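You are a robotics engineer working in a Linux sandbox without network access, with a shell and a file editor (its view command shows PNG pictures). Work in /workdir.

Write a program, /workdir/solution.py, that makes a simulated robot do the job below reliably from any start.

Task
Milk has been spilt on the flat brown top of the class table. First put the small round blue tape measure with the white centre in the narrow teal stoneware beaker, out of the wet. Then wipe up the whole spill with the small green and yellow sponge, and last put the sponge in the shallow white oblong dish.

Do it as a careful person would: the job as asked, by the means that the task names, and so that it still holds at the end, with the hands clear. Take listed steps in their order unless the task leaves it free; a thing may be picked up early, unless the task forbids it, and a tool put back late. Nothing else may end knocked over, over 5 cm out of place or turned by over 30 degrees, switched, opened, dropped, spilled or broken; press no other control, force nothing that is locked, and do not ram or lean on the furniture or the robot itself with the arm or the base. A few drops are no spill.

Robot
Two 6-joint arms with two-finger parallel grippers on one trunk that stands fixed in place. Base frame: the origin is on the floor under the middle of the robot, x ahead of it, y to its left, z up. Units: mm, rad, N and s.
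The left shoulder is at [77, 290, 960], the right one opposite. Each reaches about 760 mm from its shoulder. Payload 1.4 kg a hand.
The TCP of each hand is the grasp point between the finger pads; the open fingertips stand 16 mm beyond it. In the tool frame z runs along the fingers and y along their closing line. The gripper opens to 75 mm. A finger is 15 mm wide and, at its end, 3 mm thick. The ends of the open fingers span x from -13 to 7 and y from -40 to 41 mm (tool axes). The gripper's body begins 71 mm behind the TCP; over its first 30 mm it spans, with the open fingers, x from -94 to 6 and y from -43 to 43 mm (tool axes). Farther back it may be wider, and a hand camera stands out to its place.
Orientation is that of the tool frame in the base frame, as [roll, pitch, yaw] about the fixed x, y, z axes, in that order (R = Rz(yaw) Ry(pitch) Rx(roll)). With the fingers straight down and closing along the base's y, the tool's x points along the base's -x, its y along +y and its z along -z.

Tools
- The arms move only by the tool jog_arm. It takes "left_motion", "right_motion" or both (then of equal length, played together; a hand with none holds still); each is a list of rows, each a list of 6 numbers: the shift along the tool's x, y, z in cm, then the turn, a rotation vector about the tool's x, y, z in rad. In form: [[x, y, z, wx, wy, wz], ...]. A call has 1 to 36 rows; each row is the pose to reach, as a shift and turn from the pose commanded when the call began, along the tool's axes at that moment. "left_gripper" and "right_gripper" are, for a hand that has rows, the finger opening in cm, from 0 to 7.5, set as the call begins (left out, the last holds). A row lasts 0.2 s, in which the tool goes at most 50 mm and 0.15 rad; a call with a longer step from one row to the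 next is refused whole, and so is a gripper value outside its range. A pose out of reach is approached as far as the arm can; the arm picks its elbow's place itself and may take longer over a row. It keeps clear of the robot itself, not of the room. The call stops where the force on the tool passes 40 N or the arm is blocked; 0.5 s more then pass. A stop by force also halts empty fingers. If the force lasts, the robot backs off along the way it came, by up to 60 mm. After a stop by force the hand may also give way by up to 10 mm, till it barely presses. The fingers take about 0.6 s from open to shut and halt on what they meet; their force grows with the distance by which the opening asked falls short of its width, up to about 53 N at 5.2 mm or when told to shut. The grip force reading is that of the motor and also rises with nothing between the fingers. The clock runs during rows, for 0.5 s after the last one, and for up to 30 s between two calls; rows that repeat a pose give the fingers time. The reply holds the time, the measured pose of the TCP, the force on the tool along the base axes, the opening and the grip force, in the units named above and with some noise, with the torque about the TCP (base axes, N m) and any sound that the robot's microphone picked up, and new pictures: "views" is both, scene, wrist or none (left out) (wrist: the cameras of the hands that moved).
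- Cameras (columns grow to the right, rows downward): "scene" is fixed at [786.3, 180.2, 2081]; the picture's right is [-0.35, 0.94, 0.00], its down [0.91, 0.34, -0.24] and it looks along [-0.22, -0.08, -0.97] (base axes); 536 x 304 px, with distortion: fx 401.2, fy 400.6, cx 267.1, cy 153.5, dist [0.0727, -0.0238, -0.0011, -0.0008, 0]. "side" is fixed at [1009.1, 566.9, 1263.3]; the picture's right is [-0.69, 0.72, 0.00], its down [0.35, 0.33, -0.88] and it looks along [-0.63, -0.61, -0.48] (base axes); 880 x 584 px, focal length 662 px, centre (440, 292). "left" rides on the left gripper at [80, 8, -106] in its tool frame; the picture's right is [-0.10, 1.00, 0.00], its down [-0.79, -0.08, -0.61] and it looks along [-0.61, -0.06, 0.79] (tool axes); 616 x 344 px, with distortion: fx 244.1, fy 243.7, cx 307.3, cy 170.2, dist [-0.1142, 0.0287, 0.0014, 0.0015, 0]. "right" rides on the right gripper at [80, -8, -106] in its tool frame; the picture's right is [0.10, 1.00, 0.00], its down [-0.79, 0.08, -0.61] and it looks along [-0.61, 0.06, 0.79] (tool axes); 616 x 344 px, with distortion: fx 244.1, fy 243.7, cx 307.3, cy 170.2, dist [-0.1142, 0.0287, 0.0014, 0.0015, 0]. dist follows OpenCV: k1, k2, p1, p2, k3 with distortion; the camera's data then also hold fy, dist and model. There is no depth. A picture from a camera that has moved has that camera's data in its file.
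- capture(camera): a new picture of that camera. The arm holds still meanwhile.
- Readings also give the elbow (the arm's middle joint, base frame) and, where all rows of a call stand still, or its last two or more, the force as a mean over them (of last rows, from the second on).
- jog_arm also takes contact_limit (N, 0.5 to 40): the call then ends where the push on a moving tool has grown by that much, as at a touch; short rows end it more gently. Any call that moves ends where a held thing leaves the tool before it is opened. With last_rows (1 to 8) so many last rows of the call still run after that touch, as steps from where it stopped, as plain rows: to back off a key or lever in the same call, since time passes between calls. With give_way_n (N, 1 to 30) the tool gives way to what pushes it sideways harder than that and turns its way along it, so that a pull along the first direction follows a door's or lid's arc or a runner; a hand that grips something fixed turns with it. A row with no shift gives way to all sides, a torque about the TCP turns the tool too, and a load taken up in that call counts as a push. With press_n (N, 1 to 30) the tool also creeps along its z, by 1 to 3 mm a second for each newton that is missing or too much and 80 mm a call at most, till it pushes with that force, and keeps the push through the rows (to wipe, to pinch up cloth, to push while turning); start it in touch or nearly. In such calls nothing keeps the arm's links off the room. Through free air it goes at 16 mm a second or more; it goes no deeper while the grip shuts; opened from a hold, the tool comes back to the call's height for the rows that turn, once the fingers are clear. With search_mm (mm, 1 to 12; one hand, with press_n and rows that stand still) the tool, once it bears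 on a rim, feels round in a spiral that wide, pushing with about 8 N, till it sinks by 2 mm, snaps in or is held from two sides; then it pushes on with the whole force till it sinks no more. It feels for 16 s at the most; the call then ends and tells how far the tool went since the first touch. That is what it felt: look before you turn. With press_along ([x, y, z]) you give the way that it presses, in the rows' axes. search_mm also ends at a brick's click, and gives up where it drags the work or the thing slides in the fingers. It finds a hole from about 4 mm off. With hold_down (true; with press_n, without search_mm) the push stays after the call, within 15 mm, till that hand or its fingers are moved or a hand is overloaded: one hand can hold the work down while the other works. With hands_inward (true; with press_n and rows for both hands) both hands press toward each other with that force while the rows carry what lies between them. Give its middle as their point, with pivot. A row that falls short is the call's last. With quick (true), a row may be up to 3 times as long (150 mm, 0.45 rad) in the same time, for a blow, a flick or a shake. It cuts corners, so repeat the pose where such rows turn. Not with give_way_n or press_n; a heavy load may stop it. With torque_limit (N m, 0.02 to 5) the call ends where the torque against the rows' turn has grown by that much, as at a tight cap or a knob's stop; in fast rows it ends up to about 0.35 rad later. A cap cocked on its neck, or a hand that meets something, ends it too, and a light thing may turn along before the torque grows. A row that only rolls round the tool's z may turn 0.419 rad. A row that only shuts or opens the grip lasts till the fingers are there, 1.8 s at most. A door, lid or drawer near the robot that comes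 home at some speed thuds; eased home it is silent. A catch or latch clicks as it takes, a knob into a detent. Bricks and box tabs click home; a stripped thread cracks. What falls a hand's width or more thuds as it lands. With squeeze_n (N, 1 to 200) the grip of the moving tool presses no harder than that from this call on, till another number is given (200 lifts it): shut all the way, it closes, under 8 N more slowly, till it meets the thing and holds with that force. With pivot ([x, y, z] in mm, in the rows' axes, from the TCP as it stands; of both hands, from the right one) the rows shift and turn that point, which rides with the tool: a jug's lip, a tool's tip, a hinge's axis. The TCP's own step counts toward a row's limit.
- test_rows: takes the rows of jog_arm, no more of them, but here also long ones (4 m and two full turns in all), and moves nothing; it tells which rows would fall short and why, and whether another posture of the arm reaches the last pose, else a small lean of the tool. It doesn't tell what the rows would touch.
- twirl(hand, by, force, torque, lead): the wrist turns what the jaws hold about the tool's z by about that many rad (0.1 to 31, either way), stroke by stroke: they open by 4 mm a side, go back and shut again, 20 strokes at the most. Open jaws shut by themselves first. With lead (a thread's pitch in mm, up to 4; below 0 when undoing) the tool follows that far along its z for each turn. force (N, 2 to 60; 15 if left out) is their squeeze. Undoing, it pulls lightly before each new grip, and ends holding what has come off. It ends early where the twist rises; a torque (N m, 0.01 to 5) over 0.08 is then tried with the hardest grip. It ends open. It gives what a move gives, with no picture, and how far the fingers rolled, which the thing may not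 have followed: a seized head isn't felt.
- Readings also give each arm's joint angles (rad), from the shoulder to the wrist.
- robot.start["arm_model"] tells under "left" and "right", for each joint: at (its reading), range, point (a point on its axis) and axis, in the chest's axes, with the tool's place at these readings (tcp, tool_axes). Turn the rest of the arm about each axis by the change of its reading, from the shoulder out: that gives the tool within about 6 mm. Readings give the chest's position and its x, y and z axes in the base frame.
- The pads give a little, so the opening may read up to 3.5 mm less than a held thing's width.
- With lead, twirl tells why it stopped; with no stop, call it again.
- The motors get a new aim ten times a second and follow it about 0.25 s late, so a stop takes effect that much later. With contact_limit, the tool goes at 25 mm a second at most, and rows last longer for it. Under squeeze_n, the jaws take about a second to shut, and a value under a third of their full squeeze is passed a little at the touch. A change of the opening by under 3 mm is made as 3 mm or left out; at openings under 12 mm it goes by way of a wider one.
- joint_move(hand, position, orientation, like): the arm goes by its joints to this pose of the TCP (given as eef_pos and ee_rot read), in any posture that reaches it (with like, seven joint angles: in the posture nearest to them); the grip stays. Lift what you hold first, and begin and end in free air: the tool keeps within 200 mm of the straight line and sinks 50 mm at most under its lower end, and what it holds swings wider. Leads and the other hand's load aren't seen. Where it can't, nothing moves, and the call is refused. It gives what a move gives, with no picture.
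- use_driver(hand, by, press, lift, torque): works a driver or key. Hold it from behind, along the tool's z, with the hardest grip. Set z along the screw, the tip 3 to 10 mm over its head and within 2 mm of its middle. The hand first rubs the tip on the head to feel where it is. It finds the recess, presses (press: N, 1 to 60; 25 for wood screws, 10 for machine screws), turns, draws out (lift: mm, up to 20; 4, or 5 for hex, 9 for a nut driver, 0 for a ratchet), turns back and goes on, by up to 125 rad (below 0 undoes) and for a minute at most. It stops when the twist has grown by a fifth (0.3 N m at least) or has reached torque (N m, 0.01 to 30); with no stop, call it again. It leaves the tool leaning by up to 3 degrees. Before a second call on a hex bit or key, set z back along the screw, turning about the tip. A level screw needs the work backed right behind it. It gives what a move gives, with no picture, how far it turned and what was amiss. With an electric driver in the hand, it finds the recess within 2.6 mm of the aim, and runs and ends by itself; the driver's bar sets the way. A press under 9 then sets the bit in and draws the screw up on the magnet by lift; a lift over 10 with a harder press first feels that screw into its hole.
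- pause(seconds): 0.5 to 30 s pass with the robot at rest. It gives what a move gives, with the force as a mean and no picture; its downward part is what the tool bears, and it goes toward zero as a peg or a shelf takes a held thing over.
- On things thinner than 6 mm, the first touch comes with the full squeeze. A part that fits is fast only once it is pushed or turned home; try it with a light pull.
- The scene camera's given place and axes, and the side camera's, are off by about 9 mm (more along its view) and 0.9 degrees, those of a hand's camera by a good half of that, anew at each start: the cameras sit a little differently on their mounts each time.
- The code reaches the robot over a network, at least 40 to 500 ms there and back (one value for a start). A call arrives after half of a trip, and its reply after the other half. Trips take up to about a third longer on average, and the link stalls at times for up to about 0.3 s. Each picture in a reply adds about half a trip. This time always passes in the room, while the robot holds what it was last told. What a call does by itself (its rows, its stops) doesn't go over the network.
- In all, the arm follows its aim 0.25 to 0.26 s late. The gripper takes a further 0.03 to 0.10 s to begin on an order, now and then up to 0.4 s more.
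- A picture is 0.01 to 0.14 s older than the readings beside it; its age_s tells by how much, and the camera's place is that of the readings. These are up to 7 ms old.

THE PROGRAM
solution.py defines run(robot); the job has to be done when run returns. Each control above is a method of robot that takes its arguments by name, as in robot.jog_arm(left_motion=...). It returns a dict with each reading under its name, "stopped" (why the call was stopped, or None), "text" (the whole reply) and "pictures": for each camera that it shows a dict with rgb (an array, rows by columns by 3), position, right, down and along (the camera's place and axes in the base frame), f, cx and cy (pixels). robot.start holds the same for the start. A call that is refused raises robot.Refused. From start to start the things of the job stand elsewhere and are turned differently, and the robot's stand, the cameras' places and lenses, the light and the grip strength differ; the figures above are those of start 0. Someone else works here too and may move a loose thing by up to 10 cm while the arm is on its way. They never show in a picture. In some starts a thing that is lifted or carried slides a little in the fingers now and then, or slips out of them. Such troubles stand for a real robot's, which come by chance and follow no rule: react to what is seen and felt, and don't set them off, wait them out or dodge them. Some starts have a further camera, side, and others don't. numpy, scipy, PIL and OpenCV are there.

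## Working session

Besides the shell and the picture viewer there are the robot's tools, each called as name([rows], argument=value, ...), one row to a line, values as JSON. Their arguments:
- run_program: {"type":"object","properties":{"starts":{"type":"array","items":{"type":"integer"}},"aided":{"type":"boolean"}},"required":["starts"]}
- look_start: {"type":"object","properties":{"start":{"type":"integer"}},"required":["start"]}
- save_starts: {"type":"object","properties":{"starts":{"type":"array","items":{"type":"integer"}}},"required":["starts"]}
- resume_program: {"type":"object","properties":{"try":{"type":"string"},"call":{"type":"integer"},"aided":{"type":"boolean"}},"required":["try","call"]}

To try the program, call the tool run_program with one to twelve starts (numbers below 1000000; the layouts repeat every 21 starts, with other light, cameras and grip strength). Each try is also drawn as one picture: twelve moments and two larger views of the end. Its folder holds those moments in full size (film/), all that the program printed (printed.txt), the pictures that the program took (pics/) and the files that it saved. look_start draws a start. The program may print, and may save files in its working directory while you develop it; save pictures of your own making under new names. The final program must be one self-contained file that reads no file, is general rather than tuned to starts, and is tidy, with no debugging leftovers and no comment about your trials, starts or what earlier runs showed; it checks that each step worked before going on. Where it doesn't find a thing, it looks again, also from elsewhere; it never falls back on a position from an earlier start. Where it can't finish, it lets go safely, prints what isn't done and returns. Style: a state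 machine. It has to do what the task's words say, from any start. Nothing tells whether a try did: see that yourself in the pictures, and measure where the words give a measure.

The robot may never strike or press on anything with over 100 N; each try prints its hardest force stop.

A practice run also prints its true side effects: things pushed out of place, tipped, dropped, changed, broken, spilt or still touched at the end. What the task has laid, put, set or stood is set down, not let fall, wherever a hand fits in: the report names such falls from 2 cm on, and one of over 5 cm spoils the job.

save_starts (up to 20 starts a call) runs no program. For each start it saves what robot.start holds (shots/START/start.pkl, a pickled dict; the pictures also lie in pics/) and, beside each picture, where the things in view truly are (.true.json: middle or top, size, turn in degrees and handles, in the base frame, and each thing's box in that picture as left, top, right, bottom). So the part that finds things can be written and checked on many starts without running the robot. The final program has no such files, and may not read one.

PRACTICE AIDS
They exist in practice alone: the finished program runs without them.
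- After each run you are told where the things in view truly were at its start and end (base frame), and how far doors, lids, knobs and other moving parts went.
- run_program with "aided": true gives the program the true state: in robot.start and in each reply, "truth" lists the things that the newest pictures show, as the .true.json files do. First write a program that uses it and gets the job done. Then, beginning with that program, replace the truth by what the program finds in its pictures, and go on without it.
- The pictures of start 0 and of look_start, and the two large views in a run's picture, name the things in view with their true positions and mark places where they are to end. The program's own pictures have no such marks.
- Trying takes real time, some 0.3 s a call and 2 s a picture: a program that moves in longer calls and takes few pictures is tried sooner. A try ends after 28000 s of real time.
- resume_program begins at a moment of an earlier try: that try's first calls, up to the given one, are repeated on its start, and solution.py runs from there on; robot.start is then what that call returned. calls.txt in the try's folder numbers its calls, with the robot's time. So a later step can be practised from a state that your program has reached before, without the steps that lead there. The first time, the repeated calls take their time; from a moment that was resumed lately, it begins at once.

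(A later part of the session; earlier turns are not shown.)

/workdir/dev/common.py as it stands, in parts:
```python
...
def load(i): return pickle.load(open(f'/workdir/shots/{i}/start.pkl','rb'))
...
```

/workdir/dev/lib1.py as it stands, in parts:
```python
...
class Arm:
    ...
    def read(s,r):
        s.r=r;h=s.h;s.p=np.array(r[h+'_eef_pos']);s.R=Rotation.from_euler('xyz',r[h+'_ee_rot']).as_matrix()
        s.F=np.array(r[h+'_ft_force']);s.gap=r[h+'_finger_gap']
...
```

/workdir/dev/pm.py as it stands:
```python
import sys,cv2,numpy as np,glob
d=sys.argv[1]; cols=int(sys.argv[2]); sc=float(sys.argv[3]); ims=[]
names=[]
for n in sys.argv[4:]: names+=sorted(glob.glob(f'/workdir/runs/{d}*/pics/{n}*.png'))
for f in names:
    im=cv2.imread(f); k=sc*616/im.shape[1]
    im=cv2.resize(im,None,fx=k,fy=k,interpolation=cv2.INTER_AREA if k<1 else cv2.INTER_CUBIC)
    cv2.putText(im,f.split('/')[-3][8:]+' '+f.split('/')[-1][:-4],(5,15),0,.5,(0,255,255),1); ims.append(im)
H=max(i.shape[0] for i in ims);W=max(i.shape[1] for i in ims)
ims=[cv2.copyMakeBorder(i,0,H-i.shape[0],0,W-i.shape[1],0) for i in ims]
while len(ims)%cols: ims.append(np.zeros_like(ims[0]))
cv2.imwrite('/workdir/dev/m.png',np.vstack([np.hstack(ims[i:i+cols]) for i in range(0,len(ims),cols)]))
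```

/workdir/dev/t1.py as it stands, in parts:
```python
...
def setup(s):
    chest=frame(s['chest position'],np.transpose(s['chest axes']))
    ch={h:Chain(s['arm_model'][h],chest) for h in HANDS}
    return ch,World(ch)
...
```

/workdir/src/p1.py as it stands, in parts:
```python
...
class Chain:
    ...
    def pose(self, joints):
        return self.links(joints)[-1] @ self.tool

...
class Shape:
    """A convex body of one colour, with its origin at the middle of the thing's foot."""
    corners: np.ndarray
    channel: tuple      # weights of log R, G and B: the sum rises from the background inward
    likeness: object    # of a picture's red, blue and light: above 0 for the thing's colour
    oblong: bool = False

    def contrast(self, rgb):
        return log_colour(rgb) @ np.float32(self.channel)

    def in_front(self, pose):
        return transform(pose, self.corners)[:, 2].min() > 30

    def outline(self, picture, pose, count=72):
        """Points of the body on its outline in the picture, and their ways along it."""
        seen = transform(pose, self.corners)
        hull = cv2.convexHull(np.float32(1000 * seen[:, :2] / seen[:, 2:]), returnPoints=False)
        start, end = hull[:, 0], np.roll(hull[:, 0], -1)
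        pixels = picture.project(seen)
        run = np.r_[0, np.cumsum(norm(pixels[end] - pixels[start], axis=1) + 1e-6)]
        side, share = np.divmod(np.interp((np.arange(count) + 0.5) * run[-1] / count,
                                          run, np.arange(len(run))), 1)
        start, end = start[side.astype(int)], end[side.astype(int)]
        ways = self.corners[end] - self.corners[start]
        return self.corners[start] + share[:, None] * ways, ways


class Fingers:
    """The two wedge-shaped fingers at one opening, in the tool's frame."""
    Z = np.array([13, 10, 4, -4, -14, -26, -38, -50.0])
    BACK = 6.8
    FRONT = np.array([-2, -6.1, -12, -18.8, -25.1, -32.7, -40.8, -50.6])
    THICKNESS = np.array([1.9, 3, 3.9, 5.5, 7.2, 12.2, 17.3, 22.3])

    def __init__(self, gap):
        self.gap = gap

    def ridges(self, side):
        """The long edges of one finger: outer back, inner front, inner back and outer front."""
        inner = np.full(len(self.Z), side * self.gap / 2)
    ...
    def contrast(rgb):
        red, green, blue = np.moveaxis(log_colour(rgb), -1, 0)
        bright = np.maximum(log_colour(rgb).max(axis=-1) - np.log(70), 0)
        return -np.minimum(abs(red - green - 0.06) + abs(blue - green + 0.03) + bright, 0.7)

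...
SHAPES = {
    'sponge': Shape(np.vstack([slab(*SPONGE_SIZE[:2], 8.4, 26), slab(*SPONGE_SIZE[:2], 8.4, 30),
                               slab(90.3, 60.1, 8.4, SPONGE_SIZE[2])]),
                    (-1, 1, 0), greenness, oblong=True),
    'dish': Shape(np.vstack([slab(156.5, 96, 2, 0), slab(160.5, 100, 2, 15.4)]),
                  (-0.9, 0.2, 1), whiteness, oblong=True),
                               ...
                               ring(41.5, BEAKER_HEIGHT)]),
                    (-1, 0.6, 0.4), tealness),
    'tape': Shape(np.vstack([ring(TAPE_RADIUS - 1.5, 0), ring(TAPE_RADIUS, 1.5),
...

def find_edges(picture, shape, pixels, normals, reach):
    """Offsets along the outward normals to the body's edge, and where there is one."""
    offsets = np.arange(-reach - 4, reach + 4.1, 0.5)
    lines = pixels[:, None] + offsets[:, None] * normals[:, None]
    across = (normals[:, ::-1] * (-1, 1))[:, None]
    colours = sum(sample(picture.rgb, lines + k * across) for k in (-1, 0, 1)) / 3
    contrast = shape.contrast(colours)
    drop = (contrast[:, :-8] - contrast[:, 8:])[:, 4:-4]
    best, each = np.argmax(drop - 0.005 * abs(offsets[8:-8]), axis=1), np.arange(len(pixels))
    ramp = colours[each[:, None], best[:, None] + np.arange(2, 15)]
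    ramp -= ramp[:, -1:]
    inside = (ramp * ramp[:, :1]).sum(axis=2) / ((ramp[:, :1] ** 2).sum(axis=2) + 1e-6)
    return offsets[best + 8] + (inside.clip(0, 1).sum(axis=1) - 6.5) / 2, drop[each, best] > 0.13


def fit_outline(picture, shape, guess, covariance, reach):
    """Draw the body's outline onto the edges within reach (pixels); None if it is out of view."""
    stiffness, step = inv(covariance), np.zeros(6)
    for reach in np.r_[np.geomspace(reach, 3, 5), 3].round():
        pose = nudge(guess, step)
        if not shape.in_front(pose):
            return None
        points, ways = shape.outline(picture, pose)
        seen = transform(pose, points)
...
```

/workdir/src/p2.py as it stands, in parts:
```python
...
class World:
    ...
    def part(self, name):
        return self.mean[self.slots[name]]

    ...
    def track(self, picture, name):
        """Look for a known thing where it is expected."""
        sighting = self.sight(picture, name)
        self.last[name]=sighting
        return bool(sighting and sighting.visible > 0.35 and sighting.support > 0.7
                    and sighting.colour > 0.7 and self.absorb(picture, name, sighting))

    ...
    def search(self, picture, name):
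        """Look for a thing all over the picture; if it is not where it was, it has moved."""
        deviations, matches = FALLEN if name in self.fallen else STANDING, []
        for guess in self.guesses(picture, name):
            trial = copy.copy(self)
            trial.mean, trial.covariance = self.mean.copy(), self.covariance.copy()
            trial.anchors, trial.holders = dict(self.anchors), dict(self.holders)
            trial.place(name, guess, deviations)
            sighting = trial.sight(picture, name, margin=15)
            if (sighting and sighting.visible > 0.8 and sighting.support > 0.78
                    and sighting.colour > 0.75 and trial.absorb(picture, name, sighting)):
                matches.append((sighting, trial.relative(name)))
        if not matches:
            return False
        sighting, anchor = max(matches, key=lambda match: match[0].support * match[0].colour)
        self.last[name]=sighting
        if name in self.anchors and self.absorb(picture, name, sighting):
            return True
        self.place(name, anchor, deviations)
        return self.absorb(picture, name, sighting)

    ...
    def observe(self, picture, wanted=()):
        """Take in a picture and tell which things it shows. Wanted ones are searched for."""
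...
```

View /workdir/dev/m.png

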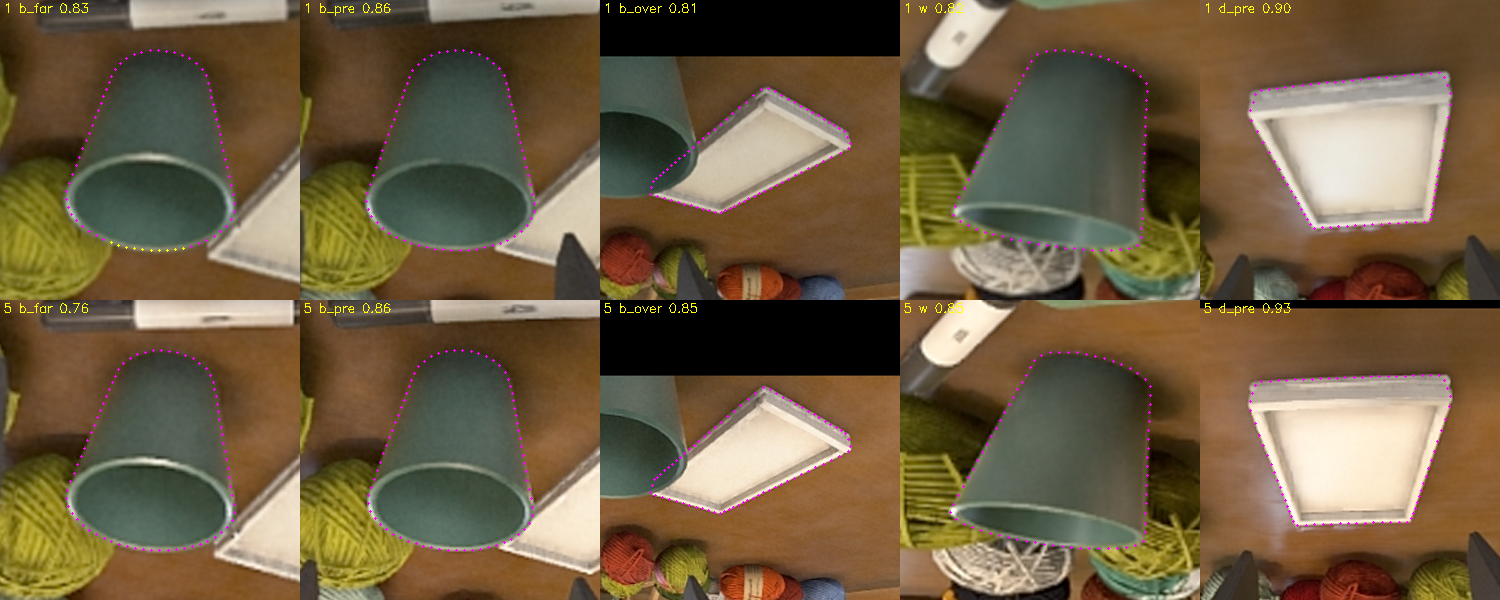

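```bash
cd /workdir; python3 - <<'EOF'
s=open('src/p1.py').read()
a=s.index("    ramp = colours[each");b=s.index("def fit_outline")
s=s[:a]+'''    window = each[:, None], best[:, None] + np.arange(2, 15)
    inside = ramp(colours[window])
    if shape.glossy:
        inside = np.maximum(inside, ramp(contrast[window][..., None]))
    return offsets[best + 8] + (inside.sum(axis=1) - 6.5) / 2, drop[each, best] > 0.13


'''+s[b:]
s=s.replace('''def find_edges(''','''def ramp(profiles):
    """How much of its first colour, against its last, each point of a profile has."""
    rise = profiles - profiles[:, -1:]
    return ((rise * rise[:, :1]).sum(axis=2) / ((rise[:, :1] ** 2).sum(axis=2) + 1e-6)).clip(0, 1)


def find_edges(''')
s=s.replace("    oblong: bool = False\n","    oblong: bool = False\n    glossy: bool = False    # has highlights at its edges\n")
s=s.replace("(-1, 0.6, 0.4), tealness)","(-1, 0.6, 0.4), tealness, glossy=True)")
s=s.replace("""    BACK = 6.8
""","""    BACK = 6.8
""").replace("""
    def __init__(self, gap):""","""    glossy = False

    def __init__(self, gap):""")
open('src/p1.py','w').write(s)
EOF
cat src/p1.py src/p2.py > dev/sol.py
cat > dev/t5.py <<'EOF'
from t3 import *
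import sol
st_all=(1,2,3,4,5,14,15,19)
def runall():
  S={n:[] for n in SHAPES};E=[]
  for st in st_all:
    L=pickle.load(open(f'/workdir/runs/007_start{st}/log.pkl','rb'));s=L[0]['r'];ch,w=setup(s)
    for cam in('scene','left','right'): w.observe(pic(s,cam,ch),list(SHAPES))
    for e in L[1:]:
        if not e['tag']: continue
        cam='scene' if e['tag']=='park' else e['h'];p=pic(e['r'],cam,ch)
        seen=w.observe(p,['tape'] if e['tag'][0]=='t' else [n for n in SHAPES if n not in w.anchors])
        for n in seen: S[n].append(w.last[n].support)
        if e['tag'] in('b_pre','b_low','w','d_over') and 'beaker' in w.anchors:
            r=lambda n:(inv(w.pose('sponge'))@w.pose(n))[:3,3]
            E.append([norm(r('beaker')[:2])-np.hypot(140,120),norm(r('dish')[:2])-np.hypot(200,30),norm(r('dish')[:2]-r('beaker')[:2])-np.hypot(60,150),w.part('beaker')[2],w.table-740])
  print({n:(len(v),np.percentile(v,[10,50]).round(2)) for n,v in S.items()});E=np.array(E);print(len(E),E.mean(0),E.std(0))
runall()
SHAPES['beaker'].glossy=False;runall()
EOF
cd dev; python3 t5.py
```

```text
{'sponge': (76, array([0.97, 1.  ])), 'dish': (76, array([0.76, 0.86])), 'beaker': (96, array([0.79, 0.9 ])), 'tape': (44, array([0.82, 1.  ]))}
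32 [-0.93 -0.94 -0.6  -0.26 -2.62] [0.5  1.01 0.73 0.2  1.83]
{'sponge': (76, array([0.97, 1.  ])), 'dish': (76, array([0.76, 0.86])), 'beaker': (80, array([0.8, 0.9])), 'tape': (45, array([0.82, 1.  ]))}
32 [-0.85 -0.92 -0.58 -0.25 -2.91] [0.56 0.97 0.71 0.2  1.74]
```

```bash
cd /workdir; sed -i 's/sighting.support > 0.7$/sighting.support > 0.65/; s/sighting.support > 0.78/sighting.support > 0.73/' src/p2.py; cat src/p1.py src/p2.py > dev/sol.py; ls runs/005_start0/pics runs/006_start0/pics | tr '\n' ' '; python3 dev/pm.py 00[56]_start0 4 0.65 "0[1-9]*_left" "0[1-9]*_scene"
```

```text
runs/005_start0/pics: 053_left.json 053_left.png 053_scene.json 053_scene.png 054_left.json 054_left.png 055_left.json 055_left.png 056_left.json 056_left.png 058_left.json 058_left.png 059_left.json 059_left.png 060_left.json 060_left.png 062_side.json 062_side.png 063_left.json 063_left.png 063_scene.json 063_scene.png 064_side.json 064_side.png 065_left.json 065_left.png 065_scene.json 065_scene.png 066_side.json 066_side.png  runs/006_start0/pics: 068_left.json 068_left.png 068_scene.json 068_scene.png 071_left.json 071_left.png 074_left.json 074_left.png 074_scene.json 074_scene.png 075_side.json 075_side.png 078_left.json 078_left.png 081_left.json 081_left.png 081_scene.json 081_scene.png 082_side.json 082_side.png 085_left.json 085_left.png 088_left.json 088_left.png 088_scene.json 088_scene.png 089_side.json 089_side.png 092_left.json 092_left.png 095_left.json 095_left.png 095_scene.json 095_scene.png 096_side.json 096_side.png 
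```

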